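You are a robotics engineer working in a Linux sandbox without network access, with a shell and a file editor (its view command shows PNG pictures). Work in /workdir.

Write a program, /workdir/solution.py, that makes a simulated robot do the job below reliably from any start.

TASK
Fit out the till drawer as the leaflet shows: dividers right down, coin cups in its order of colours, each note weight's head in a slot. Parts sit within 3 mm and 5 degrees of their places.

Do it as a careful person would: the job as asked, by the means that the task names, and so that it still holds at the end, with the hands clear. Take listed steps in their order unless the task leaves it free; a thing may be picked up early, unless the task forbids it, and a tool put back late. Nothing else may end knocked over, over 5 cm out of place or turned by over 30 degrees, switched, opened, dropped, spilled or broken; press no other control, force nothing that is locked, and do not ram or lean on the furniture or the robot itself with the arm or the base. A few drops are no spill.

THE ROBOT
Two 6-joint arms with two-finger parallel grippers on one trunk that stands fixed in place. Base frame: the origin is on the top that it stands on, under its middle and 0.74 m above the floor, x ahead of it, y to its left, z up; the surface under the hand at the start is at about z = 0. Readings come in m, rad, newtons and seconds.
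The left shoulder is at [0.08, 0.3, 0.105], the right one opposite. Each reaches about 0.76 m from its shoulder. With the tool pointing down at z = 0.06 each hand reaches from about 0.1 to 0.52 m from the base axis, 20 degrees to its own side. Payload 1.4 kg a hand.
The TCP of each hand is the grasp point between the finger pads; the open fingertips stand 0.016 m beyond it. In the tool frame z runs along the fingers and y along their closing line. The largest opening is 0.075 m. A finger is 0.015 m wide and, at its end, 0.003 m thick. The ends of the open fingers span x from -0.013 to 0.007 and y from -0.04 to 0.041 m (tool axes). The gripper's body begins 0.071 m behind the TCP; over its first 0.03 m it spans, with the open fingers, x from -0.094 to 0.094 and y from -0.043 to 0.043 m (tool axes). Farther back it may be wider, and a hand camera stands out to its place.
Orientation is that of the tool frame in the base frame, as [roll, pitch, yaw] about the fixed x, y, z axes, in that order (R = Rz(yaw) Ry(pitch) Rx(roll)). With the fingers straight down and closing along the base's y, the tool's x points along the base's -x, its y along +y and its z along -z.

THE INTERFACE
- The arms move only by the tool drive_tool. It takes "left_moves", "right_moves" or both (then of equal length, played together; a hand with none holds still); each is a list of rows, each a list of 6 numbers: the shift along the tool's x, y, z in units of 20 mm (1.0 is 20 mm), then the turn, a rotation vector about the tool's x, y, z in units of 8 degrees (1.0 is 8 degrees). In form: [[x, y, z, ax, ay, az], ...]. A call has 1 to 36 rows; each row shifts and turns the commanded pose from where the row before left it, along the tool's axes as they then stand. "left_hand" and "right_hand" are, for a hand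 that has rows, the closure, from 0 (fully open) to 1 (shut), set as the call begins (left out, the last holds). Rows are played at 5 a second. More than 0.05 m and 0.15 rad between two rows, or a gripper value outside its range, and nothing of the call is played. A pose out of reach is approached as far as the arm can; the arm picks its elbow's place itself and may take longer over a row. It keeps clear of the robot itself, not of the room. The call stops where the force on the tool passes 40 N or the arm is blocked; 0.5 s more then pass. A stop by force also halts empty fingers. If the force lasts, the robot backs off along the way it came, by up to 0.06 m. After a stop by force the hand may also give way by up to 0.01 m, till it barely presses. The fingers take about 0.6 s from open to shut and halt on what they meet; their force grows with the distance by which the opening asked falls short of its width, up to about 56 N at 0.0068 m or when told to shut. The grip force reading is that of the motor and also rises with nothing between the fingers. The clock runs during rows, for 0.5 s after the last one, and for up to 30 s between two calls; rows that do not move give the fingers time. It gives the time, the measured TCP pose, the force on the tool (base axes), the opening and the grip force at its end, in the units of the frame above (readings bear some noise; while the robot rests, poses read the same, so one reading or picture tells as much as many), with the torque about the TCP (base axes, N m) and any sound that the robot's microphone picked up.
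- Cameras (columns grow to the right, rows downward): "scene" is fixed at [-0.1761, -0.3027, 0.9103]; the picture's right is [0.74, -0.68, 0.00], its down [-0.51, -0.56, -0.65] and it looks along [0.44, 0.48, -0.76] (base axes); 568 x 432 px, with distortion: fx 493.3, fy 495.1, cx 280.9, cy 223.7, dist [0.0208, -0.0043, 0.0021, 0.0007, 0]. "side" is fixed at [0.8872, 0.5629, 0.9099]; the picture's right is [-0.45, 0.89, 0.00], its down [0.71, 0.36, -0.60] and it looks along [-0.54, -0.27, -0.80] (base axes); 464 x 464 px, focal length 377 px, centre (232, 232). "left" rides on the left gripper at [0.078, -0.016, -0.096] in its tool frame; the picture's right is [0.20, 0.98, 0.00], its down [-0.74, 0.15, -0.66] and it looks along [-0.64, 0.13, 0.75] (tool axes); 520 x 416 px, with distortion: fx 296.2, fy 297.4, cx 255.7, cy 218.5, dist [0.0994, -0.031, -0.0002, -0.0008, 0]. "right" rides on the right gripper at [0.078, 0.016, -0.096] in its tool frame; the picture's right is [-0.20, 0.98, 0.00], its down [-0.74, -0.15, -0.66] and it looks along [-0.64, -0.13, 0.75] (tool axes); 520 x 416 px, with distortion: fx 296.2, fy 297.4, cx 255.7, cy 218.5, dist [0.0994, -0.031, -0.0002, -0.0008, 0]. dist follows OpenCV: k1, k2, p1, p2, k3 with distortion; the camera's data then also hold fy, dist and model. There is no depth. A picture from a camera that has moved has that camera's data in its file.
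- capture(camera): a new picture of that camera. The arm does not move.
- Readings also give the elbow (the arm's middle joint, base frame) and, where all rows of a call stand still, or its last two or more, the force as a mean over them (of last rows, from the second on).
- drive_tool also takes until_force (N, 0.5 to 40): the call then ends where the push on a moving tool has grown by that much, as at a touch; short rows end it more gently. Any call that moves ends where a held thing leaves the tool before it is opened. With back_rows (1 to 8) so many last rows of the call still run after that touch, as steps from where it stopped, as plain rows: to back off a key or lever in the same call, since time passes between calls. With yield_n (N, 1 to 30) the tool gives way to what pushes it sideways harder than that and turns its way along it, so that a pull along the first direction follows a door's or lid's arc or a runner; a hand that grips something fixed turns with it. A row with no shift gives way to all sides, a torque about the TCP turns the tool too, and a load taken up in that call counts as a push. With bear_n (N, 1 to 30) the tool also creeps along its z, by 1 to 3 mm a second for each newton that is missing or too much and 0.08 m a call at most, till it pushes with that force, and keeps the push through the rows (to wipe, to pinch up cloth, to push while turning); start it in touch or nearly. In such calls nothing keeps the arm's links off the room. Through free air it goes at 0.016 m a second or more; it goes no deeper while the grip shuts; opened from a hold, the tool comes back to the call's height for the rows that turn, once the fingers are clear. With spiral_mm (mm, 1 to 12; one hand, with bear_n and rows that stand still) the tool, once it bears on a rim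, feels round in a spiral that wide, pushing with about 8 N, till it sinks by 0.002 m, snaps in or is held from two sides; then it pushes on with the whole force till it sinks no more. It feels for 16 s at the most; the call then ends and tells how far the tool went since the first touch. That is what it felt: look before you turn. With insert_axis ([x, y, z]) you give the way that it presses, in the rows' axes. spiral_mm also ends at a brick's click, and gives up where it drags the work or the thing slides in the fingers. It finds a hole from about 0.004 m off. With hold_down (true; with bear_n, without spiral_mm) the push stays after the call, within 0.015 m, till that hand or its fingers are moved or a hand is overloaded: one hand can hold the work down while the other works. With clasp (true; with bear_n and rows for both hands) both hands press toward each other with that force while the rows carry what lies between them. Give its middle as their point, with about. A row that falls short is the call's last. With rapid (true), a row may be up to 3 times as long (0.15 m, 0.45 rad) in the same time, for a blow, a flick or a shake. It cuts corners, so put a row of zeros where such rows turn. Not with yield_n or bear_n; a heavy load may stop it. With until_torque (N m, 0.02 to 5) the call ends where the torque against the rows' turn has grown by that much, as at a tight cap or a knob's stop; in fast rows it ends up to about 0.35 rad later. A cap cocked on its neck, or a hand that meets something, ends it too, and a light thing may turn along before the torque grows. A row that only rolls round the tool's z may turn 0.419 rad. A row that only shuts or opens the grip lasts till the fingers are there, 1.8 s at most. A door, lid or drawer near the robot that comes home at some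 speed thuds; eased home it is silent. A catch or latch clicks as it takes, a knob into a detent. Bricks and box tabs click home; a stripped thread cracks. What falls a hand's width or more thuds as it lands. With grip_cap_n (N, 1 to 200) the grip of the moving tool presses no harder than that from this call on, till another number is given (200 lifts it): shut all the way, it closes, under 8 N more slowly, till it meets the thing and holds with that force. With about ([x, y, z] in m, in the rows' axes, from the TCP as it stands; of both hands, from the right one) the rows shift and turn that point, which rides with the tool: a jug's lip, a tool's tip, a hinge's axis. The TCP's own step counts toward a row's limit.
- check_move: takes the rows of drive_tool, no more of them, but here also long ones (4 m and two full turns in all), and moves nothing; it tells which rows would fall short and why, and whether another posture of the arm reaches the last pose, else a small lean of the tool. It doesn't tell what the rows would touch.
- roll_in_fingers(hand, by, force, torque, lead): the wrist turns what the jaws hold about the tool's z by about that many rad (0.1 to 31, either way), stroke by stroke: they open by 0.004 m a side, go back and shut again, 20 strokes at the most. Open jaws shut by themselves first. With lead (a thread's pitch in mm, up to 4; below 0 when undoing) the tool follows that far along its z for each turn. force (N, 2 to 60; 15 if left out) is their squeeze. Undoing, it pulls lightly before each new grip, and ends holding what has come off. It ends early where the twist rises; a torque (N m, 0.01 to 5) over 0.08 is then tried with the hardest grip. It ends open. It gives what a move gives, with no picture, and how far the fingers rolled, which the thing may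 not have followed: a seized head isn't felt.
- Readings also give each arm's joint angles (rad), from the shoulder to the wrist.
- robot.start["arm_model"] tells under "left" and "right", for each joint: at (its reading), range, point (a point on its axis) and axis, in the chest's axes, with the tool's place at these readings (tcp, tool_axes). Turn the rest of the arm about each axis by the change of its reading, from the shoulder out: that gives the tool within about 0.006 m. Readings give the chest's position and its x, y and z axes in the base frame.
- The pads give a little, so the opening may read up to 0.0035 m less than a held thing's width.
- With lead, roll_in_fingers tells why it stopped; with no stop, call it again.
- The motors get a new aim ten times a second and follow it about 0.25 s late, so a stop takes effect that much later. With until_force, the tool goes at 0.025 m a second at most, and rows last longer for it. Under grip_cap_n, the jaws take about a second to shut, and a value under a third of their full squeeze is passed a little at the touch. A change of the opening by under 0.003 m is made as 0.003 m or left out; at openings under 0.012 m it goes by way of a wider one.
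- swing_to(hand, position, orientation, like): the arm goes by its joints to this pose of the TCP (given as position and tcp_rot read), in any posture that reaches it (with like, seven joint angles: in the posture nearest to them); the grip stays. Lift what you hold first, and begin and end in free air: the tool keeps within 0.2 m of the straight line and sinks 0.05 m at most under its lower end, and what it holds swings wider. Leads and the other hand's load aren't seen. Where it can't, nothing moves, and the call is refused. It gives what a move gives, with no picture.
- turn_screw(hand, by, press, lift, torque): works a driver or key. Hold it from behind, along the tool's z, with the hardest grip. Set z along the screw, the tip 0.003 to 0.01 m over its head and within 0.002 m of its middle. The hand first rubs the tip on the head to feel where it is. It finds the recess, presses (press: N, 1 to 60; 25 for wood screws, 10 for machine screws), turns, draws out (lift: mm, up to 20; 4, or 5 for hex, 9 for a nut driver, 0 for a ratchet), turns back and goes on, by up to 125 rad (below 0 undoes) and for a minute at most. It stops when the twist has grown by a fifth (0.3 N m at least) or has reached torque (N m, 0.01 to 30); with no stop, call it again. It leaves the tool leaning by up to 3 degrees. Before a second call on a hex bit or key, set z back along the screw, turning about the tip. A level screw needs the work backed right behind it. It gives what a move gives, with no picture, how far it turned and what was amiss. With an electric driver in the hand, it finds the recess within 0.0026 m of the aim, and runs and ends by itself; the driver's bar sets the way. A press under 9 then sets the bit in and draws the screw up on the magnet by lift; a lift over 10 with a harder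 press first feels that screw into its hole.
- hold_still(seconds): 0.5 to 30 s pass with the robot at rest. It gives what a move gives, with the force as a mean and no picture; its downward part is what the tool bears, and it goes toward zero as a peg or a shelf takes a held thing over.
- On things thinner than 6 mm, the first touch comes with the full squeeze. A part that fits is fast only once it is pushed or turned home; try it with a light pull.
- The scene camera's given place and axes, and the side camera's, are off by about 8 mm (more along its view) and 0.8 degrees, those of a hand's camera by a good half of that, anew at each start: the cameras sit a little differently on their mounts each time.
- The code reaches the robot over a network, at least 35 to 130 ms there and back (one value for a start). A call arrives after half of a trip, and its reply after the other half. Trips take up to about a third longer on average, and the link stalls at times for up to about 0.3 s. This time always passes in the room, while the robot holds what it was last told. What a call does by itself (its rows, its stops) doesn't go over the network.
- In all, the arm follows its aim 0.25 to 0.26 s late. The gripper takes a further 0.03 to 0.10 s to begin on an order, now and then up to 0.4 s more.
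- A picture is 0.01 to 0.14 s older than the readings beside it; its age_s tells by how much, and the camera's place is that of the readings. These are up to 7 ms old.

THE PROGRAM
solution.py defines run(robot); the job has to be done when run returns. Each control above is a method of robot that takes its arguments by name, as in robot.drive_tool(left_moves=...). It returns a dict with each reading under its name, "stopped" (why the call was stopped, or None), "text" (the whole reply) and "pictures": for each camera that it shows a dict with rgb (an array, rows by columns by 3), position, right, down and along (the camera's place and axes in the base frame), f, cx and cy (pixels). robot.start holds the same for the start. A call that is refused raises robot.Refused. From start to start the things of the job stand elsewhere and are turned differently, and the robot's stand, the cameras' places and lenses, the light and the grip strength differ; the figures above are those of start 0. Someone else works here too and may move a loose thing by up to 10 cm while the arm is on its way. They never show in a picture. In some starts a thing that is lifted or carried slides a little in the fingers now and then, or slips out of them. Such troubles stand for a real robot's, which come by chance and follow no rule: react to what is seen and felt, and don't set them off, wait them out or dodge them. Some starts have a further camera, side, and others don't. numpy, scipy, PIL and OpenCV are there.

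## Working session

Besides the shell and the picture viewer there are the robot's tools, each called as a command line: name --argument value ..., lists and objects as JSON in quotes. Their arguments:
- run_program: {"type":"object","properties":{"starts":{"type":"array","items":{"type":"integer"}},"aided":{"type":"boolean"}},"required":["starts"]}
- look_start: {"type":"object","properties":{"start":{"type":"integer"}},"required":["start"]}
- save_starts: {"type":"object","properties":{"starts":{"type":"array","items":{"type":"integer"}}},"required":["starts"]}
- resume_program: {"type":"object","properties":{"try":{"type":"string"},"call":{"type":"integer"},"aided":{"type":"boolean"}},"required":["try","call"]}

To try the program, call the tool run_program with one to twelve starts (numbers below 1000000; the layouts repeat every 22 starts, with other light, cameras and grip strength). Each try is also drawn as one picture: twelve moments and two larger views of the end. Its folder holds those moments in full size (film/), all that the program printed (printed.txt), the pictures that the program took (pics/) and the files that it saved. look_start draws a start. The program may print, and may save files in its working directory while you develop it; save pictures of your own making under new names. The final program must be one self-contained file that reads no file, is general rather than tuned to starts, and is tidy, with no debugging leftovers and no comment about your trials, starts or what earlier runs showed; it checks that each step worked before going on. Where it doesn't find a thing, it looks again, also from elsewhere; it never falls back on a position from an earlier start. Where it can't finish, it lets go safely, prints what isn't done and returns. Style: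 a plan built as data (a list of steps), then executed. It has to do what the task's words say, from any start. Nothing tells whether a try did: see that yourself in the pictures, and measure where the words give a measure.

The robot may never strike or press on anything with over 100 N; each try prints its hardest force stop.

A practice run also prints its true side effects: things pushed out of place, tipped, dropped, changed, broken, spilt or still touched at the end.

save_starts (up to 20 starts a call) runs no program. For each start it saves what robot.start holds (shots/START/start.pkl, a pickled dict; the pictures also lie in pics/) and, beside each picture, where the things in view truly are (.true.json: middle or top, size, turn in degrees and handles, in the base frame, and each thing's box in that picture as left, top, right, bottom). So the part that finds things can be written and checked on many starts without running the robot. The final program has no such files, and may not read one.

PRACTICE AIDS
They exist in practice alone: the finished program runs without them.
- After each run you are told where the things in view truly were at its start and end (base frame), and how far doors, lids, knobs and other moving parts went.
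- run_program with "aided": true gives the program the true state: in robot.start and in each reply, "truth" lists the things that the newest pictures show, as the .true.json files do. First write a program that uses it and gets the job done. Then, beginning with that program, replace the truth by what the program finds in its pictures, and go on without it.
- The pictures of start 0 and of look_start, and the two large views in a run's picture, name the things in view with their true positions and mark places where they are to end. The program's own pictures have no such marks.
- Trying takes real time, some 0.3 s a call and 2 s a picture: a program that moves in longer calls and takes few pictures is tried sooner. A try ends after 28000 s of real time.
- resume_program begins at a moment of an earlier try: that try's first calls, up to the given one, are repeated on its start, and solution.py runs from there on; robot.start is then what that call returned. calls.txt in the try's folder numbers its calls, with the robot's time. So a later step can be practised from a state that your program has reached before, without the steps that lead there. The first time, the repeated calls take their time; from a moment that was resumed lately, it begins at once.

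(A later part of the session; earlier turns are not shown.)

```bash
cd /workdir; cat src/c_kinematics.py src/d_estimate.py src/e_arm.py
```

```text
# ---------------------------------------------------------------- the arms' kinematics

JOINTS = [0, 1, 3, 4, 5, 6]          # the third of the seven readings is no joint
LINK_MASSES = (1.5, 1.0, 0.5, 0.4, 0.9)
Frames = namedtuple("Frames", "tool points axes link")


class Chain:
    """One arm: base yaw, three pitch joints, wrist yaw and roll.  Works on arrays of postures."""

    def __init__(self, start, hand):
        model = start["arm_model"][hand]
        at = np.array(model["at"])[JOINTS]
        points = np.array(model["point"])[JOINTS] + start["chest position"]
        axes = unit(np.array(model["axis"])[JOINTS])
        self.limits = np.array(model["range"])[JOINTS]
        self.sense = np.sign(axes[0, 2])
        self.base = np.array([points[0, 0], points[0, 1], points[1, 2]])
        self.reach_out = np.linalg.norm(points[1] - self.base)
        upper, fore = points[2] - points[1], points[3] - points[2]
        self.upper, self.fore = np.linalg.norm(upper), np.linalg.norm(fore)
        self.bend = at[2] - np.arccos(unit(upper) @ unit(fore))
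        along = unit(np.cross(axes[4], axes[3])) * self.sense
        self.wrist = (points[4] - points[3]) @ along
        tcp = np.array(model["tcp"]) + start["chest position"]
        self.tip = np.array(model["tool_axes"]) @ (tcp - points[3] - self.wrist * along)
        self.tip[1] = 0
        self.upright = np.eye(3)

    def mounted(self, mount):
        """The same arm with its base at this pose."""
        chain = copy.copy(self)
        chain.base, chain.upright = mount[:3, 3], mount[:3, :3]
        return chain

    def frames(self, q):
        """The tool's pose, a point and the axis of each joint, and the axes of the wrist link."""
        q = np.asarray(q, float)
        heading = self.upright @ turns(2, self.sense * q[..., 0])
        out, across, up = heading[..., 0], heading[..., 1], heading[..., 2]

        def leaning(angle):
            return np.sin(angle)[..., None] * out + np.cos(angle)[..., None] * up

        shoulder = self.base + self.reach_out * out
        elbow = shoulder + self.upper * leaning(q[..., 1])
        wrist = elbow + self.fore * leaning(q[..., 1] + q[..., 2] - self.bend)
        link = heading @ turns(1, q[..., 1:4].sum(-1))
        centre = wrist + self.wrist * link[..., 2]
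        hand = link @ turns(0, self.sense * (q[..., 4] - np.pi / 2)) @ turns(2, self.sense * q[..., 5])
        tool = np.zeros(q.shape[:-1] + (4, 4))
        tool[..., :3, :3], tool[..., :3, 3], tool[..., 3, 3] = hand, centre + hand @ self.tip, 1
        points = np.stack([self.base + 0 * out, shoulder, elbow, wrist, centre, centre], -2)
        axes = np.stack([self.sense * up, across, across, across,
                         self.sense * link[..., 0], self.sense * hand[..., 2]], -2)
        return Frames(tool, points, axes, link)

    def tool(self, q):
        return self.frames(q).tool

    def solve(self, tool):
        """The postures for these tool poses; NaN where the arm is too short."""
        centre = (tool[..., :3, 3] - tool[..., :3, :3] @ self.tip - self.base) @ self.upright
        yaw = np.arctan2(centre[..., 1], centre[..., 0])
        local = turns(2, -yaw) @ self.upright.T @ tool[..., :3, :3]
        pitch = np.arctan2(local[..., 0, 2], local[..., 2, 2]) % (2 * np.pi)
        out = np.hypot(centre[..., 0], centre[..., 1]) - self.reach_out - self.wrist * np.sin(pitch)
        up = centre[..., 2] - self.wrist * np.cos(pitch)
        cosine = (out ** 2 + up ** 2 - self.upper ** 2 - self.fore ** 2) / (2 * self.upper * self.fore)
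        knee = np.where(np.abs(cosine) < 1, np.arccos(np.clip(cosine, -1, 1)), np.nan)
        shoulder = np.arctan2(out, up) - np.arctan2(self.fore * np.sin(knee), self.upper + self.fore * cosine)
        elbow = knee + self.bend
        return np.stack([self.sense * yaw, shoulder, elbow, pitch - shoulder - elbow,
                         np.pi / 2 - self.sense * np.arcsin(np.clip(local[..., 1, 2], -1, 1)),
                         self.sense * np.arctan2(local[..., 1, 0], local[..., 1, 1])], -1)

    def jacobian(self, q):
        """The tool's shift and turn, in its own axes, for a small turn of each joint."""
        frames = self.frames(q)
        back = frames.tool[:3, :3].T
        return np.vstack([back @ np.cross(frames.axes, frames.tool[:3, 3] - frames.points).T,
                          back @ frames.axes.T])

    def load(self, q):
        """The torque of the arm's own weight on each joint."""
        frames = self.frames(q)
        joints = frames.points
        palm = frames.tool[..., :3, 3] + frames.tool[..., :3, :3] @ np.array([-0.03, 0, -0.1])
        middles = [(joints[..., i, :] + joints[..., i + 1, :]) / 2 for i in (1, 2, 3)]
        torque = np.zeros(np.shape(q))
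        for last, (mass, middle) in enumerate(zip(LINK_MASSES, middles + [joints[..., 4, :], palm]), 2):
            moments = np.cross(middle[..., None, :] - joints[..., :last, :], [0, 0, -9.81 * mass])
            torque[..., :last] += (moments * frames.axes[..., :last, :]).sum(-1)
        return torque

    def margin(self, q):
        """How far the postures are from the joints' ends, a straight elbow, and the camera meeting the shoulder."""
        frames = self.frames(q)
        camera = frames.tool[..., :3, :] @ np.array([0.082, 0, -0.104, 1])
        rooms = [np.minimum(q - self.limits[:, 0], self.limits[:, 1] - q).min(-1), (q[..., 2] - self.bend - 0.25) / 2,
                 8 * (np.linalg.norm(camera - frames.points[..., 1, :], axis=-1) - 0.073)]
        return np.nan_to_num(np.min(rooms, 0), nan=-1.0)

    def balls(self, q, opening):
        """The middles of the balls that enclose the fingers, the hand and the arm."""
        frames = self.frames(q)
        joints, tool = frames.points, frames.tool
        local = HAND_BALLS[:, :3] * [1, -self.sense, 1] + np.outer(HAND_BALLS[:, 4], [0, -self.sense * opening / 2, 0])
        hand = local @ np.swapaxes(tool[..., :3, :3], -1, -2) + tool[..., None, :3, 3]
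        base, shoulder, elbow, wrist, centre = (joints[..., i, :] for i in range(5))
        forearm = (frames.link @ turns(1, -np.asarray(q)[..., 3]))[..., 2] * self.fore * np.cos(self.bend)
        motor = centre - 0.085 * frames.link[..., 0]
        ends = np.stack([base * [1, 1, 0], shoulder, elbow, wrist - forearm, wrist, centre, motor], -2)
        link, share = ARM_BALLS[:, 0].astype(int), ARM_BALLS[:, 1:2]
        return np.concatenate([hand, ends[..., link, :] * (1 - share) + ends[..., link + 1, :] * share], -2)


def hand_balls():
    """Rows of x, y, z and radius in the left tool's frame, and the side to which the ball opens."""
    finger = [(13, 3, (-3, 3)), (7, 4, (-8, -2, 4)), (0, 5.5, (-13, -5, 3)), (-10, 8, (-20, -9, 1)),
              (-22, 11, (-28, -14, -1)), (-38, 15, (-44, -24, -4)), (-56, 18, (-78, -54, -30, -6)),
              (-72, 21, (-76, -44, -12))]
    rows = [(x, side * 0.85 * radius, z, radius, side) for z, radius, xs in finger for x in xs for side in (-1, 1)]
    rows += [(-44, 0, z, 38, 0) for z in (-95, -130, -165)]
    rows += [(0, 0, -120, 18, 0), (25, -5, -125, 18, 0), (50, -10, -122, 18, 0), (82, -17, -104, 30, 0)]
    return np.array(rows, float) * [MM, MM, MM, MM, 1]


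HAND_BALLS = hand_balls()
ARM_BALLS = np.array([(link, share, radius) for link, radius, shares in (
    (5, 0.038, [0.5, 1]), (4, 0.042, [0.5, 1]), (3, 0.042, np.linspace(0.2, 1, 5)), (2, 0.05, [0.7]),
    (1, 0.045, np.linspace(1, 0, 6)), (0, 0.05, [0.45])) for share in shares])
BALL_RADII = np.r_[HAND_BALLS[:, 3], ARM_BALLS[:, 2]]


# ---------------------------------------------------------------- what is believed, and how firmly

class Estimate:
    """A Kalman filter over the small errors of all that is known only roughly."""

    SIZE = 180

    def __init__(self):
        self.spread = np.zeros((self.SIZE, self.SIZE))
        self.members, self.used = [], 0

    def enrol(self, member, count):
        self.members.append(member)
        self.used += count
        return slice(self.used - count, self.used)

    def fade(self, slots, keep, sigmas):
        """Keeps that share of these errors and adds fresh ones."""
        self.spread[slots] *= np.reshape(keep, (-1, 1))
        self.spread[:, slots] *= keep
        self.spread[slots, slots] += np.diag(np.square(sigmas))

    def save(self):
        return self.spread.copy(), [dict(vars(member)) for member in self.members]

    def restore(self, saved):
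        self.spread = saved[0].copy()
        for member, state in zip(self.members, saved[1]):
            vars(member).update(state)

    def absorb(self, jacobian, information, pull):
        """Takes in a measurement, given as the curvature and the slope of its log-likelihood."""
        cross = self.spread @ jacobian.T
        gain = cross @ np.linalg.inv(np.eye(len(pull)) + information @ jacobian @ cross)
        self.spread -= gain @ information @ cross.T
        self.spread = (self.spread + self.spread.T) / 2
        for member in self.members:
            member.correct((gain @ pull)[member.slots])


def sigmas_of(shift_mm, turn_deg):
    return np.r_[np.ones(3) * shift_mm * MM, np.ones(3) * turn_deg * DEG]


class Frame:
    """A pose that is known roughly, in the base frame or in a parent that carries it."""

    def __init__(self, estimate):
        self.estimate, self.slots = estimate, estimate.enrol(self, 6)
        self.parent = self.local = None

    @property
    def pose(self):
        return self.local if self.parent is None else self.parent.pose @ self.local

    def put(self, local, sigmas, parent=None):
        self.parent, self.local = parent, local
        self.estimate.fade(self.slots, 0, sigmas)

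    def loosen(self, sigmas, about=np.eye(4)):
        """Allows for an unknown move, whose sigmas hold in the axes of a pose given in this frame."""
        root = adjoint(about) * sigmas
        self.estimate.spread[self.slots, self.slots] += root @ root.T

    def attach(self, parent):
        """Stays where it is, but from now on moves with this parent."""
        change = np.eye(Estimate.SIZE)
        change[self.slots] = self.jacobian(parent)
        self.estimate.spread = change @ self.estimate.spread @ change.T
        self.parent, self.local = parent, self.seen_from(parent)

    def shift(self, by):
        """Moves by an exactly known pose, given in its own frame."""
        change = np.eye(Estimate.SIZE)
        change[self.slots, self.slots] = adjoint(inverse(by))
        self.estimate.spread = change @ self.estimate.spread @ change.T
        self.local = self.local @ by

    def expect(self, local, sigmas, about=np.eye(4)):
        """Takes in that the pose in the parent is about this one."""
        root = adjoint(about) * sigmas
        information = np.linalg.inv(root @ root.T)
        self.estimate.absorb(self.jacobian(self.parent), information,
                             information @ to_twist(inverse(self.local) @ local))

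    def seen_from(self, other):
        return self.pose if other is None else inverse(other.pose) @ self.pose

    def jacobian(self, other=None):
        """How the pose, as seen from the other frame, shifts and turns with the filter's errors."""
        if other is not None:
            return self.jacobian() - adjoint(inverse(self.seen_from(other))) @ other.jacobian()
        out = np.zeros((6, Estimate.SIZE))
        out[:, self.slots] = np.eye(6)
        return out if self.parent is None else out + adjoint(inverse(self.local)) @ self.parent.jacobian()

    def spread(self, other=None):
        jacobian = self.jacobian(other)
        return jacobian @ self.estimate.spread @ jacobian.T

    def correct(self, step):
        if self.local is not None:
            self.local = self.local @ from_twist(step)


class Tool:
    """The true pose of a hand.

    The arm's base stands a little off its place, and each joint is off its reading by an offset,
    a sag and some slack.  Only in the start posture are the fingertips about where they are read.
    """

    OFFSETS = np.array([14, 16, 22, 38, 28, 42]) * 1e-3
    SAG = np.array([0, 0.5, 4.5, 6.5, 5, 4]) * 1e-3       # rad for each N m
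    SLACK = np.array([4, 2, 2.5, 3, 3.5, 3.5]) * 1e-3

    def __init__(self, estimate, nominal, read):
        self.mount = Frame(estimate)
        self.mount.put(pose(nominal.base, (0, -0.009, 0)), sigmas_of([15, 10, 8], [0.35, 0.35, 0.01]))
        self.estimate, self.chain, self.slots = estimate, nominal, estimate.enrol(self, 18)
        self.slack = slice(self.slots.stop - 6, self.slots.stop)
        self.errors = np.array([np.zeros(6), self.SAG, np.zeros(6)])
        estimate.fade(self.slots, 0, np.r_[self.OFFSETS, 0, 0.0015, 0.003, 0.004, 0.004, 0.004, self.SLACK])
        self.read, self.load, self.posture, self.pose = read, None, None, None
        self.moved_to(read)
        information = np.eye(3) / (3 * MM) ** 2
        estimate.absorb(self.jacobian()[:3], information, information @ (inverse(self.pose) @ nominal.tool(read))[:3, 3])

    def error_at(self, q):
        return self.errors[0] + self.errors[1] * self.chain.load(q) + self.errors[2]

    def moved_to(self, read):
        way = np.abs(read - self.read)
        keep = np.exp(-np.linalg.norm(way) / 0.5) * (1 - 0.15 * np.minimum(way / 0.01, 1))
        self.estimate.fade(self.slack, keep, self.SLACK * np.sqrt(1.002 - keep ** 2))
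        self.errors = self.errors * [np.ones(6), np.ones(6), keep]
        self.read, self.load = read, self.chain.load(read)
        self.correct(np.zeros(18))

    def strain(self, share=1.5):
        """Touching something bends the arm in ways that its motors do not read."""
        self.estimate.fade(self.slack, 1, share * self.SLACK)

    def jacobian(self):
        out = adjoint(inverse(self.pose) @ self.mount.pose) @ self.mount.jacobian()
        out[:, self.slots] = self.chain.jacobian(self.posture) @ np.hstack([np.eye(6), np.diag(self.load), np.eye(6)])
        return out

    def correct(self, step):
        self.errors = self.errors + step.reshape(3, 6)
        self.chain = self.chain.mounted(self.mount.pose)
        self.posture = self.read + self.errors[0] + self.errors[1] * self.load + self.errors[2]
        self.pose = self.chain.tool(self.posture)


# ---------------------------------------------------------------- driving an arm

FULL_OPENING = 0.075
FRICTION = np.array([7, 7, 7, 11, 11, 10]) * 1e-3        # about how far each joint trails its command
FRICTION_BY_LOAD = np.array([0, 1.6, 1.6, 5, 5, 0]) * 1e-3      # and how much farther for each N m
RUN_UP = 0.022                                           # a turn that takes up any joint's play
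SLOW, EASY, BRISK = 2 * MM, 4 * MM, 8 * MM               # how far the tool goes in a row


def camera_pose(picture):
    return pose_of(np.array([picture["right"], picture["down"], picture["along"]]).T, picture["position"])


class Arm:
    """Takes true postures, allows for the arm's errors and friction, and sends them as rows."""

    def __init__(self, robot, estimate, hand):
        self.robot, self.hand = robot, hand
        self.nominal = Chain(robot.start, hand)
        self.tool = Tool(estimate, self.nominal, self.posture_in(robot.start))
        self.camera = Frame(estimate)
        self.camera.put(inverse(self.nominal.tool(self.tool.read)) @ camera_pose(robot.start["pictures"][hand]),
                        sigmas_of([4, 4, 5], 0.4), self.tool)
        self.command, self.lead, self.droop = None, np.zeros(6), np.zeros(6)
        self.opening = robot.start[hand + "_opening"]
        self.held = None

    @property
    def chain(self):
        return self.tool.chain

    def posture_in(self, reply):
        """The joint readings, worked out from the pose readings, which are finer."""
        rotation = Rotation.from_euler("xyz", reply[self.hand + "_tcp_rot"]).as_matrix()
        read = self.nominal.solve(pose_of(rotation, reply[self.hand + "_position"]))
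        return np.array(reply[self.hand + "_joint angles"])[JOINTS] if np.isnan(read).any() else read

    def take_readings(self, reply):
        self.tool.moved_to(self.posture_in(reply))
        self.opening = reply[self.hand + "_opening"]
        part = self.held
        if part is not None and self.opening < part.grip.width / 2 - MM:
            part.attach(None)
            self.held = self.command = part.grip = None
            part.doubted = part.fallen = True
            raise Trouble(f"the {part.name} slipped out of the {self.hand} hand")

    def margin(self, q):
        return self.nominal.margin(q - self.tool.error_at(np.nan_to_num(q)))

    def take_command(self):
        """Commands the pose where the hand stands, since the sum of many rows strays from the robot's own."""
        here = self.nominal.tool(self.tool.read)
        with contextlib.suppress(self.robot.Refused):
            reply = self.robot.swing_to(
                hand=self.hand, position=here[:3, 3].tolist(), like=np.insert(self.tool.read, 2, 0).tolist(),
                orientation=Rotation.from_matrix(here[:3, :3]).as_euler("xyz").tolist())
            self.command = None
            self.take_readings(reply)
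        if self.command is None:
            self.command, self.lead = here, np.zeros(6)

    def send(self, commands, opening=None, **options):
        """Plays one row for each commanded posture.  Tells whether all of them were played."""
        if self.command is None:
            self.take_command()
        if opening is not None:
            options[self.hand + "_hand"] = float(np.clip(1 - opening / FULL_OPENING, 0, 1))
        rows = []
        for target in self.nominal.tool(commands):
            twist = to_twist(inverse(self.command) @ target)
            count = int(max(np.linalg.norm(twist[:3]) / 0.048, np.linalg.norm(twist[3:]) / 0.14)) + 1
            for share in np.arange(count, 0, -1):
                step = to_twist(inverse(self.command) @ target) / share
                rows.append((step / sigmas_of(20, 8)).tolist())
                self.command = self.command @ from_twist(step)
        for first in range(0, len(rows), 36):
            try:
                reply = self.robot.drive_tool(**{self.hand + "_moves": rows[first:first + 36]}, **options)
            except self.robot.Refused as refusal:
                self.command = None
                raise Trouble(f"the {self.hand} arm refused a move") from refusal
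            self.take_readings(reply)
            if reply["stopped"] or "out of reach" in reply["text"]:
                self.command = None
                return False
        return True

    def follow(self, path, opening=None, **options):
        """Goes through these true postures, one a row, commanding ahead of each joint's friction."""
        reads = np.array(path) - self.tool.error_at(np.array(path))
        trails, commands = FRICTION + FRICTION_BY_LOAD * np.abs(self.chain.load(reads)), []
        for read, trail, step in zip(reads, trails, np.diff(reads, axis=0, prepend=[self.tool.read])):
            self.lead = np.clip(self.lead + step / 0.0015, -1, 1)
            commands.append(read + self.lead * trail + self.droop)
        commands = np.clip(commands, self.chain.limits[:, 0] + 0.005, self.chain.limits[:, 1] - 0.005)
        return self.send(np.vstack([commands, commands[-1]]), opening, **options)

    def paced(self, corners, pace):
        """Postures along the straight joint moves between the corners, easing in and out."""
        dense = np.vstack([np.linspace(a, b, 20) for a, b in zip(corners, corners[1:])])
        steps = np.maximum(np.linalg.norm(np.diff(self.chain.tool(dense)[:, :3, 3], axis=0), axis=1),
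                           0.25 * np.linalg.norm(np.diff(dense, axis=0), axis=1))
        along = np.r_[0, np.cumsum(steps + 1e-9)]
        count = int(along[-1] / pace) + 3
        speeds = np.minimum(np.minimum(np.arange(1, count + 1), np.arange(count, 0, -1)), 3)
        return np.column_stack([np.interp(np.cumsum(speeds) / speeds.sum() * along[-1], along, q) for q in dense.T])

    def glide(self, poses, pace, opening=None, **options):
        """Moves the tool on straight lines through these poses, easing off at each of them."""
        path, start, posture = [], self.tool.pose, self.tool.posture
        for end in poses:
            twist = to_twist(inverse(start) @ end)
            count = int((np.linalg.norm(twist[:3]) + 0.1 * np.linalg.norm(twist[3:])) / 0.015) + 1
            line = self.chain.solve(np.array([start @ from_twist(twist * (i + 1) / count) for i in range(count)]))
            if np.isnan(line).any():
                raise Trouble(f"the {self.hand} hand cannot reach")
            path += list(self.paced([posture, *line], pace))
            start, posture = end, line[-1]
        return self.follow(path, opening, **options)

    def settle(self, target):
        """Comes down to a pose with a run-up of every joint, and learns from the miss how they droop."""
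        above, goal = self.chain.solve(np.array([lifted(target, 18 * MM), target]))
        if np.isnan(above + goal).any():
            raise Trouble(f"the {self.hand} hand cannot reach")
        start = goal - np.where(goal - above > -0.003, 1, -1) * np.maximum(np.abs(goal - above), RUN_UP)
        if self.follow(np.vstack([self.paced([self.tool.posture, start], BRISK), self.paced([start, goal], EASY)])):
            self.droop = np.clip(self.droop + 0.7 * np.clip(goal - self.tool.posture, -0.012, 0.012), -0.02, 0.02)

    def rise(self, height):
        """Goes straight up by this much, or as far as the arm can."""
        steps = np.array([lifted(self.tool.pose, share * height) for share in np.linspace(0.1, 1, 10)])
        steps = steps[np.cumprod(self.margin(self.chain.solve(steps)) > -0.02).astype(bool)]
        return len(steps) > 0 and self.glide(steps[-1:], BRISK)

    def relax(self):
        """Commands the pose where the hand stands, so that it does not spring aside on letting go."""
        self.lead = np.zeros(6)
        self.send([self.tool.read + self.droop] * 2)

    def set_fingers(self, opening, **options):
        """Opens or shuts the fingers while the arm stands still."""
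        if self.command is None:
            self.take_command()
        return self.send([self.nominal.solve(self.command)] * 5, opening, **options)
```

```bash
cd /workdir; cat src/f_room.py src/i_grips.py
```

```text
# ---------------------------------------------------------------- keeping clear, and finding ways

STAND = Shape([(-400, 45, -50, 50, 0, 1000)])                 # the pole between the arms
UNSEEN = Shape([(-100, 900, -900, 900, 0, 75), (490, 900, -900, 900, 0, 290)])
LOW = Shape([(-100, 900, -900, 900, 0, 30)])                  # where a thing may have been put meanwhile
ROOMY = 14 * MM                                               # the gap that a travelling arm keeps
JOINT_EFFORT = np.array([1, 1, 1, 0.7, 0.7, 0.4])
BEARINGS = (0.7, 0.27, -0.16, -0.59, -1.02, -1.45, -1.88)     # turns of an arm's base, from inward to outward


def raised(bearing):
    """A posture high over the table with the camera looking down."""
    return np.array([bearing, -0.35, 1.62, 1.45, 1.25, 1.72])


PARKED = raised(-1.02)


class Part(Frame):
    """A thing on the table.  It has no pose until it has been found."""

    def __init__(self, estimate, name, shape, paint, rest=np.eye(4)):
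        super().__init__(estimate)
        self.name, self.shape, self.paint, self.rest = name, shape, paint, rest
        self.grip, self.failures = None, 0
        self.inspected = self.doubted = self.fallen = False

    @property
    def known(self):
        return self.local is not None and (not isinstance(self.parent, Part) or self.parent.known)

    def forget(self):
        self.parent = self.local = None

    def jog(self, share):
        """Allows for a move: over the table, or between the finger pads, where a round thing may also spin."""
        if self.grip is None:
            level = pose_of(self.pose[:3, :3].T, (0, 0, 0))
            self.loosen(share * sigmas_of([3, 3, 0], [0, 0, 0.1 / self.shape.radius]), level)
        else:
            spin = 4 if len(self.shape.posts) else 0.15
            self.loosen(share * sigmas_of([4, 0.1, 4], [0.15, 4, spin]), self.grip.spot)

    @property
    def middle(self):
        return carry(self.pose, self.shape.middle)

    def balls(self, at):
        """Middles and radii of balls that enclose it at this pose."""
        size = np.diff(self.shape.bounds)[:, 0]
        counts = np.ceil(size / 0.024).astype(int)
        grid = [low + (np.arange(n) + 0.5) * side / n for (low, _), side, n in zip(self.shape.bounds, size, counts)]
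        middles = np.array(list(itertools.product(*grid)))
        return carry(at, middles), np.full(len(middles), 0.55 * (size / counts).max())


def ball_gaps(middles, radii, others, other_radii):
    """From each ball to the nearest of the other balls."""
    squares = (middles ** 2).sum(-1)[..., None] + (others ** 2).sum(-1) - 2 * middles @ others.T
    return (np.sqrt(np.maximum(squares, 0)) - other_radii).min(-1) - radii


def behind_balls(eye, points, middles, radii):
    """Whether one of the balls stands between the eye and each point.  Also takes arrays of eyes."""
    rays, middles = points - eye[..., None, :], middles - eye[..., None, :]
    reach = np.linalg.norm(rays, axis=-1, keepdims=True)
    along = (rays / reach) @ np.swapaxes(middles, -1, -2)
    inside = radii ** 2 - (middles ** 2).sum(-1)[..., None, :] + along ** 2
    return ((inside > 0) & (along > 0) & (along < reach)).any(-1)


def farthest(start, end, is_free):
    """How far the straight joint move gets: the end itself, or a posture short of the first one that is not free."""
    path = np.linspace(start, end, int(np.abs(end - start).max() / 0.035) + 3)
    for first in range(1, len(path), 16):
        blocked = np.flatnonzero(~is_free(path[first:first + 16]))
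        if len(blocked):
            return path[max(first + blocked[0] - 3, 0)]
    return end


def shortened(corners, is_free):
    """Cuts the corners of a way, from one end and then from the other."""
    for _ in range(2):
        stops = [q for a, b in zip(corners, corners[1:]) for q in (a, (2 * a + b) / 3, (a + 2 * b) / 3)] + corners[-1:]
        kept = [0]
        while kept[-1] < len(stops) - 1:
            kept.append(next((i for i in range(len(stops) - 1, kept[-1] + 1, -1)
                              if farthest(stops[kept[-1]], stops[i], is_free) is stops[i]), kept[-1] + 1))
        corners = [stops[i] for i in kept[::-1]]
    return corners


class Room:
    """The arms and the things around them, as they are believed to stand."""

    def __init__(self, robot):
        self.estimate = Estimate()
        self.arms = {hand: Arm(robot, self.estimate, hand) for hand in HANDS}
        self.random = np.random.default_rng(0)
        self.parts = []
        self.drawer = self.add("drawer", DRAWER, "green wood")
        self.rack = self.add("rack", RACK, "birch")
        self.leaflet = self.add("leaflet", LEAFLET, "white wood", LEAFLET_LEAN)
        self.dividers = [self.add("long divider", LONG, "walnut")] + [
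            self.add("short divider", SHORT, "walnut") for _ in CROSSINGS]
        self.cups = {colour: self.add(colour + " cup", CUP, colour) for colour in CUP_COLOURS}
        self.weights = [self.add("note weight", WEIGHT, "brass") for _ in BAYS]
        for divider, x in zip(self.dividers, RACK_SLOTS):
            divider.put(flat_pose(x * MM, 0, np.pi / 2, 6 * MM), sigmas_of([3, 0.6, 0.3], [1.5, 0.2, 0.4]), self.rack)
        self.surveyed = False

    def add(self, *description):
        self.parts.append(Part(self.estimate, *description))
        return self.parts[-1]

    def family(self, part):
        return [part] + [other for other in self.parts if other.parent is part]

    def other(self, arm):
        return self.arms[HANDS[1 - HANDS.index(arm.hand)]]

    def obstacles(self, but=()):
        held = [arm.held for arm in self.arms.values()]
        found = [(part.shape, part.pose) for part in self.parts if part.known and part not in [*but, *held]]
        return found + [(STAND, np.eye(4))] + ([] if self.surveyed else [(UNSEEN, np.eye(4))])

    def has_space_for(self, part):
        """Whether no other thing stands where this one is thought to be."""
        return all(shape.distance(carry(inverse(at), part.middle)) > (0.01 if shape is part.shape else -0.006)
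                   for shape, at in self.obstacles(self.family(part)) if shape is not UNSEEN)

    def body(self, arm, q=None, opening=None, load=True):
        """The balls of the arm, and of what it holds, in these postures."""
        q = arm.tool.posture if q is None else q
        middles = arm.chain.balls(q, arm.opening if opening is None else opening)
        if arm.held is None or not load:
            return middles, BALL_RADII
        local, radii = arm.held.balls(arm.held.local)
        tool = arm.chain.tool(q)
        held = local @ np.swapaxes(tool[..., :3, :3], -1, -2) + tool[..., None, :3, 3]
        return np.concatenate([held, middles], -2), np.r_[radii, BALL_RADII]

    def clearance(self, arm, q, opening=None, obstacles=None, load=True, alone=False):
        """The least gap between the arm and anything else, for each of these postures."""
        middles, radii = self.body(arm, q, opening, load)
        front = len(radii) - len(ARM_BALLS)
        folded = np.linalg.norm(middles[..., :front, None, :] - middles[..., None, -7:, :], axis=-1)
        folded = (folded - radii[:front, None] - radii[-7:]).min((-1, -2)) + 5 * MM
        middles, radii = middles[..., :-2, :], radii[:-2]
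        gaps = middles[..., 2] - radii
        radii = np.broadcast_to(radii, gaps.shape)
        for shape, at in self.obstacles() if obstacles is None else obstacles:
            local = carry(inverse(at), middles)
            beyond = np.maximum(local - shape.bounds[:, 1], shape.bounds[:, 0] - local)
            near = np.maximum(np.maximum(beyond[..., 0], beyond[..., 1]), beyond[..., 2]) < radii + 0.04
            gaps[near] = np.minimum(gaps[near], shape.distance(local[near]) - radii[near])
        if not alone:
            gaps = np.minimum(gaps, ball_gaps(middles, radii, *self.body(self.other(arm))) - 0.015)
        return np.minimum(gaps.min(-1), np.minimum(folded, 0.04))

    def clearances(self, arm, postures):
        """The gaps in many postures to look or to turn in, which should also be well over the table."""
        obstacles = self.obstacles() + [(LOW, np.eye(4))]
        return in_batches(lambda some: self.clearance(arm, some, obstacles=obstacles), postures, 100)

    def route(self, arm, goal, roomy):
        """The corners of a free way to the goal, or None.  Two trees of free moves grow till they meet."""
        start, random = arm.tool.posture, self.random
        ends = [(q, self.clearance(arm, q) - 2 * MM) for q in (start, goal)]
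        tightest = min(arm.margin(start), arm.margin(goal), 0) - 0.02

        def is_free(path):
            needed = np.min([gap + 0.03 * np.linalg.norm(path - q, axis=1) for q, gap in ends], 0)
            return (self.clearance(arm, path) >= np.minimum(needed, roomy)) & (arm.margin(path) > tightest)

        count = 1500
        aims = start + random.choice([0, 0, 0.3, 0.5, 0.7, 1, 1], (count, 1)) * (goal - start)
        aims += random.uniform(0.2, 1, (count, 1)) * np.linspace(0.7, 2, count)[:, None] * (
            np.array([0, -0.4, -0.25, 0.15, 0, 0]) + random.normal(0, 1, (count, 6)) * [0.4, 0.3, 0.3, 0.3, 0.3, 0.6])
        aims = aims[arm.margin(aims) > 0.03]
        trees = [[start]], [[goal]]
        for turn, aim in enumerate([goal, *aims[self.clearances(arm, aims) > roomy][:400]]):
            for tree in trees[::(-1) ** turn]:
                way = min(tree, key=lambda way: (((way[-1] - aim) * JOINT_EFFORT) ** 2).sum())
                reached = farthest(way[-1], aim, is_free)
                tree.append(way + [reached])
                met, aim = reached is aim, reached
            if met:
                return shortened(trees[0][-1] + trees[1][-1][-2::-1], is_free)
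        return None

    def travel(self, arm, goal, opening=None, ask_way=True):
        """Takes the arm to this posture.  The other arm, if it is empty and in the way, gives way."""
        for roomy in (ROOMY, ROOMY, 0.6 * ROOMY, 0.3 * ROOMY):
            corners = self.route(arm, goal, roomy)
            if corners is not None:
                arm.take_command()
                arm.droop = arm.droop / 2
                if arm.follow(arm.paced(corners, 0.022 if arm.held else 0.03), opening):
                    return
                raise Trouble(f"the {arm.hand} arm was stopped on its way")
            if ask_way and self.other(arm).held is None:
                with contextlib.suppress(Trouble):
                    self.park(self.other(arm), ask_way=False)
        raise Trouble(f"no free way for the {arm.hand} arm")

    def park(self, arm, ask_way=True):
        if np.abs(arm.tool.posture - PARKED).max() > 0.2:
            self.travel(arm, PARKED, None if arm.held else 0, ask_way)

    def vantages(self, arm, points, distances, subject=None, avoid=None):
        """Free postures from which the arm's camera sees these points, the best first."""
        count, uniform = 12000, self.random.uniform
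        aims = Rotation.from_euler("ZYZ", np.c_[uniform(0, 2 * np.pi, count), np.arccos(uniform(-1, -0.45, count)),
                                                uniform(0, 2 * np.pi, count)])
        away = uniform(*distances, count)
        cameras = np.tile(np.eye(4), (count, 1, 1))
        cameras[:, :3, 3] = points.mean(0) - away[:, None] * aims.as_matrix()[:, :, 2]
        cameras[:, :3, :3] = (aims * Rotation.from_rotvec(uniform([-0.5, -0.4, 0], [-0.1, 0.4, 0], (count, 3)))).as_matrix()
        postures = arm.chain.solve(cameras @ inverse(arm.camera.local))
        usable = np.flatnonzero((arm.margin(postures) > 0.05) & (np.abs(postures[:, 0] + 0.4) < 1.7))[:500]
        usable = usable[self.clearances(arm, postures[usable]) > 1.5 * ROOMY]
        if len(usable) == 0:
            return []
        postures, cameras, away = postures[usable], cameras[usable], away[usable]
        own, radii = self.body(arm, postures)
        eyes = cameras[:, :3, 3]
        local = (points - eyes[:, None]) @ cameras[:, :3, :3]
        seen = (np.abs(local[..., 0]) < 0.76 * local[..., 2]) & (np.abs(local[..., 1]) < 0.64 * local[..., 2])
        before_lens = np.linalg.norm(own[0] - eyes[0], axis=1) > 0.06
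        for balls in ((own[:, before_lens], radii[before_lens]), self.body(self.other(arm), load=False)):
            seen &= ~behind_balls(eyes, points, *balls)
        effort = np.linalg.norm((postures - arm.tool.posture) * JOINT_EFFORT, axis=1)
        worth = seen.mean(1) * (distances[0] / away) ** 0.5 * (eyes[:, 2] / away) ** 0.3 - 0.02 * effort
        if avoid:
            worth[ball_gaps(own, radii, *avoid).min(-1) < 0.04] = -1
        best = [i for i in np.argsort(-worth)[:40] if worth[i] > 0]
        for shape, at in self.obstacles([subject]):
            for i in best if shape is not UNSEEN else []:
                worth[i] *= 1 - 0.9 * shape.hides(carry(inverse(at), eyes[i]), carry(inverse(at), points)).mean()
        return [postures[i] for i in sorted(best, key=lambda i: -worth[i])]


# ---------------------------------------------------------------- choosing grips, and places to change them

PAD = 6 * MM                         # the middle of the finger pads lies this far beyond the TCP
RISE = 72 * MM                       # a lift that takes any thing over the drawer's rim
TABLE_HALF = 0.64                    # the table reaches at least this far to each side of the drawer
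HOVER = 32 * MM                      # the open fingers wait this far over their grip, clear of all things
CLEAR, TIGHT = 3 * MM, -1 * MM       # the gap wanted round the balls that enclose a hand, and the least one
Grip = namedtuple("Grip", "pose spot width opening cost")
Leg = namedtuple("Leg", "cost arm part grip place final")


def grips_on(shape, spots, yaws, width, opening):
    """The grips from above that leave the open fingers clear.  A spot is x, y and z in mm, and a cost."""
    fingers = HAND_BALLS[:, :3] + np.outer(HAND_BALLS[:, 4], [0, opening * MM / 2, 0])
    grips = []
    for (x, y, z, cost), yaw, lean in itertools.product(spots, yaws, range(-48, 49, 8)):
        spot = flat_pose(x * MM, y * MM, yaw * DEG, z * MM)
        grip = spot @ pose(turn=(0, np.pi + lean * DEG, 0)) @ pose((0, 0, -PAD))
        if (shape.distance(carry(grip, fingers)) - HAND_BALLS[:, 3]).min() > 2 * MM:
            grips.append(Grip(grip, spot, width * MM, opening * MM, cost + (lean / 30) ** 2))
    return grips


GRIPS = {
    LONG: grips_on(LONG, [(x, 0, 33, (x / 60) ** 2) for x in (-110, -60, -42, -22, 22, 42, 60, 110)], (0, 180), 6, 24),
    SHORT: grips_on(SHORT, [(x, 0, 33, (x / 50) ** 2) for x in (-90, -75, -15, 0, 15, 30, 50, 75)], (0, 180), 6, 24),
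    CUP: grips_on(CUP, [(0, y, z, (y / 20) ** 2 + (z - 29) / 6) for y in range(-15, 16, 5) for z in (29, 35)], (90, 270), 4, 24)
    + grips_on(CUP, [(x, 0, 24, 1) for x in (-6, 6)], (0, 180), 64, 75),
    WEIGHT: grips_on(WEIGHT, [(0, 0, 32, 0)], range(0, 360, 15), 12, 34),
}


class Planner:
    """Finds the next move that brings a thing to its place: straight there, or by way of the table."""

    CHANGE = 3.0                     # what putting a thing down on the way costs

    def __init__(self, room):
        self.room = room

    def strains(self, arm, places, grips):
        """For each place and grip, a cost that grows as the arm nears its limits on the way up from there."""
        tools = np.asarray(places)[:, None] @ np.array([grip.pose for grip in grips])
        margin = np.min([arm.margin(arm.chain.solve(lifted(tools, height))) for height in (0, RISE)], 0)
        return np.where(margin > 0.05, 0.15 / np.maximum(margin, 0.05), np.inf)

    def gap(self, leg, place):
        """The room that the open hand has in coming down on the thing at this place."""
        tools = np.array([lifted(place @ leg.grip.pose, height) for height in (0, 0.02, 0.045, RISE)])
        return self.room.clearance(leg.arm, leg.arm.chain.solve(tools), leg.grip.opening,
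                                   self.room.obstacles([leg.part]), load=False, alone=True).min()

    def options(self, part, places):
        """The legs that end at one of these places, with any arm and grip that can be used there.

        Each failure with the thing adds chance to the costs, so that the next try goes another way.
        """
        legs, grips = [], GRIPS[part.shape]
        for arm in self.room.arms.values():
            costs = self.strains(arm, places, grips) + [grip.cost for grip in grips]
            costs += self.room.random.uniform(0, min(part.failures, 4), costs.shape)
            legs += [Leg(costs[i, k], arm, part, grips[k], places[i], True) for i, k in np.argwhere(costs < np.inf)]
        gaps = [self.gap(leg, leg.place) for leg in legs]
        return [leg._replace(cost=leg.cost + 3 * max(CLEAR - gap, 0) / MM) for leg, gap in zip(legs, gaps) if gap > TIGHT]

    def free_spots(self, part):
        """Poses on the table that leave room round the thing, and a cost for crowding."""
        middle = self.room.drawer.pose[1, 3]
        spots = np.array([flat_pose(x, middle + y, yaw) for x, y, yaw in itertools.product(
            np.arange(0.08, 0.5, 0.025), np.arange(-TABLE_HALF, TABLE_HALF, 0.025), np.arange(0, 360, 20) * DEG)])
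        local, radii = part.balls(np.eye(4))
        middles = local @ np.swapaxes(spots[:, :3, :3], 1, 2) + spots[:, None, :3, 3]
        gaps = np.minimum(middles[..., 0] - 0.03, TABLE_HALF - np.abs(middles[..., 1] - middle)).min(1) - radii[0]
        for arm in self.room.arms.values():
            apart = np.linalg.norm(middles[..., :2] - arm.chain.base[:2], axis=-1).min(1)
            gaps = np.minimum(gaps, apart - 0.11 - radii[0])
        for shape, at in self.room.obstacles([part]):
            near = (gaps > 0.01) & (np.linalg.norm(spots[:, :3, 3] - carry(at, shape.middle), axis=1)
                                    < shape.radius + part.shape.radius + 0.1)
            apart = in_batches(lambda some: shape.distance(some).min(1), carry(inverse(at), middles[near]), 500)
            gaps[near] = np.minimum(gaps[near], apart - radii[0])
        return spots[gaps > 0.015], 0.03 / np.minimum(gaps[gaps > 0.015], 0.1)

    def resting_place(self, arm):
        """A free spot where the arm can set down what it holds."""
        part = arm.held
        leg = Leg(0, arm, part, part.grip._replace(pose=inverse(part.local)), None, False)
        spots, crowding = self.free_spots(part)
        costs = self.strains(arm, spots, [leg.grip])[:, 0] + crowding
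        for i in np.argsort(costs)[:300]:
            if costs[i] < np.inf and self.gap(leg, spots[i]) > CLEAR:
                return spots[i]
        raise Trouble(f"no place to set down the {part.name}")

    def cheapest(self, spots, legs):
        """For each spot: the least cost of using one of these legs' grips there, and that leg."""
        legs = sorted(legs, key=lambda leg: leg.cost)[:80]
        costs = np.hstack([self.strains(leg.arm, spots, [leg.grip]) + leg.cost for leg in legs])
        return costs.min(1), [legs[i] for i in costs.argmin(1)]

    def next_leg(self, part, goals):
        """The first leg of the best way to one of the goals, with the cost of the whole way, or None."""
        picks, puts = self.options(part, [part.pose]), self.options(part, goals)
        ways = [put._replace(cost=pick.cost + put.cost - put.grip.cost) for pick in picks for put in puts
                if pick.arm is put.arm and pick.grip is put.grip]
        if picks and puts and all(way.cost > 2 * self.CHANGE for way in ways):
            spots, crowding = self.free_spots(part)
            (first_costs, firsts), (second_costs, seconds) = self.cheapest(spots, picks), self.cheapest(spots, puts)
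            costs = first_costs + second_costs + crowding + self.CHANGE
            ways += itertools.islice((
                firsts[i]._replace(cost=costs[i], place=spots[i], final=False) for i in np.argsort(costs)[:300]
                if costs[i] < np.inf and all(self.gap(legs[i], spots[i]) > CLEAR for legs in (firsts, seconds))), 1)
        return min(ways, key=lambda way: way.cost, default=None)
```

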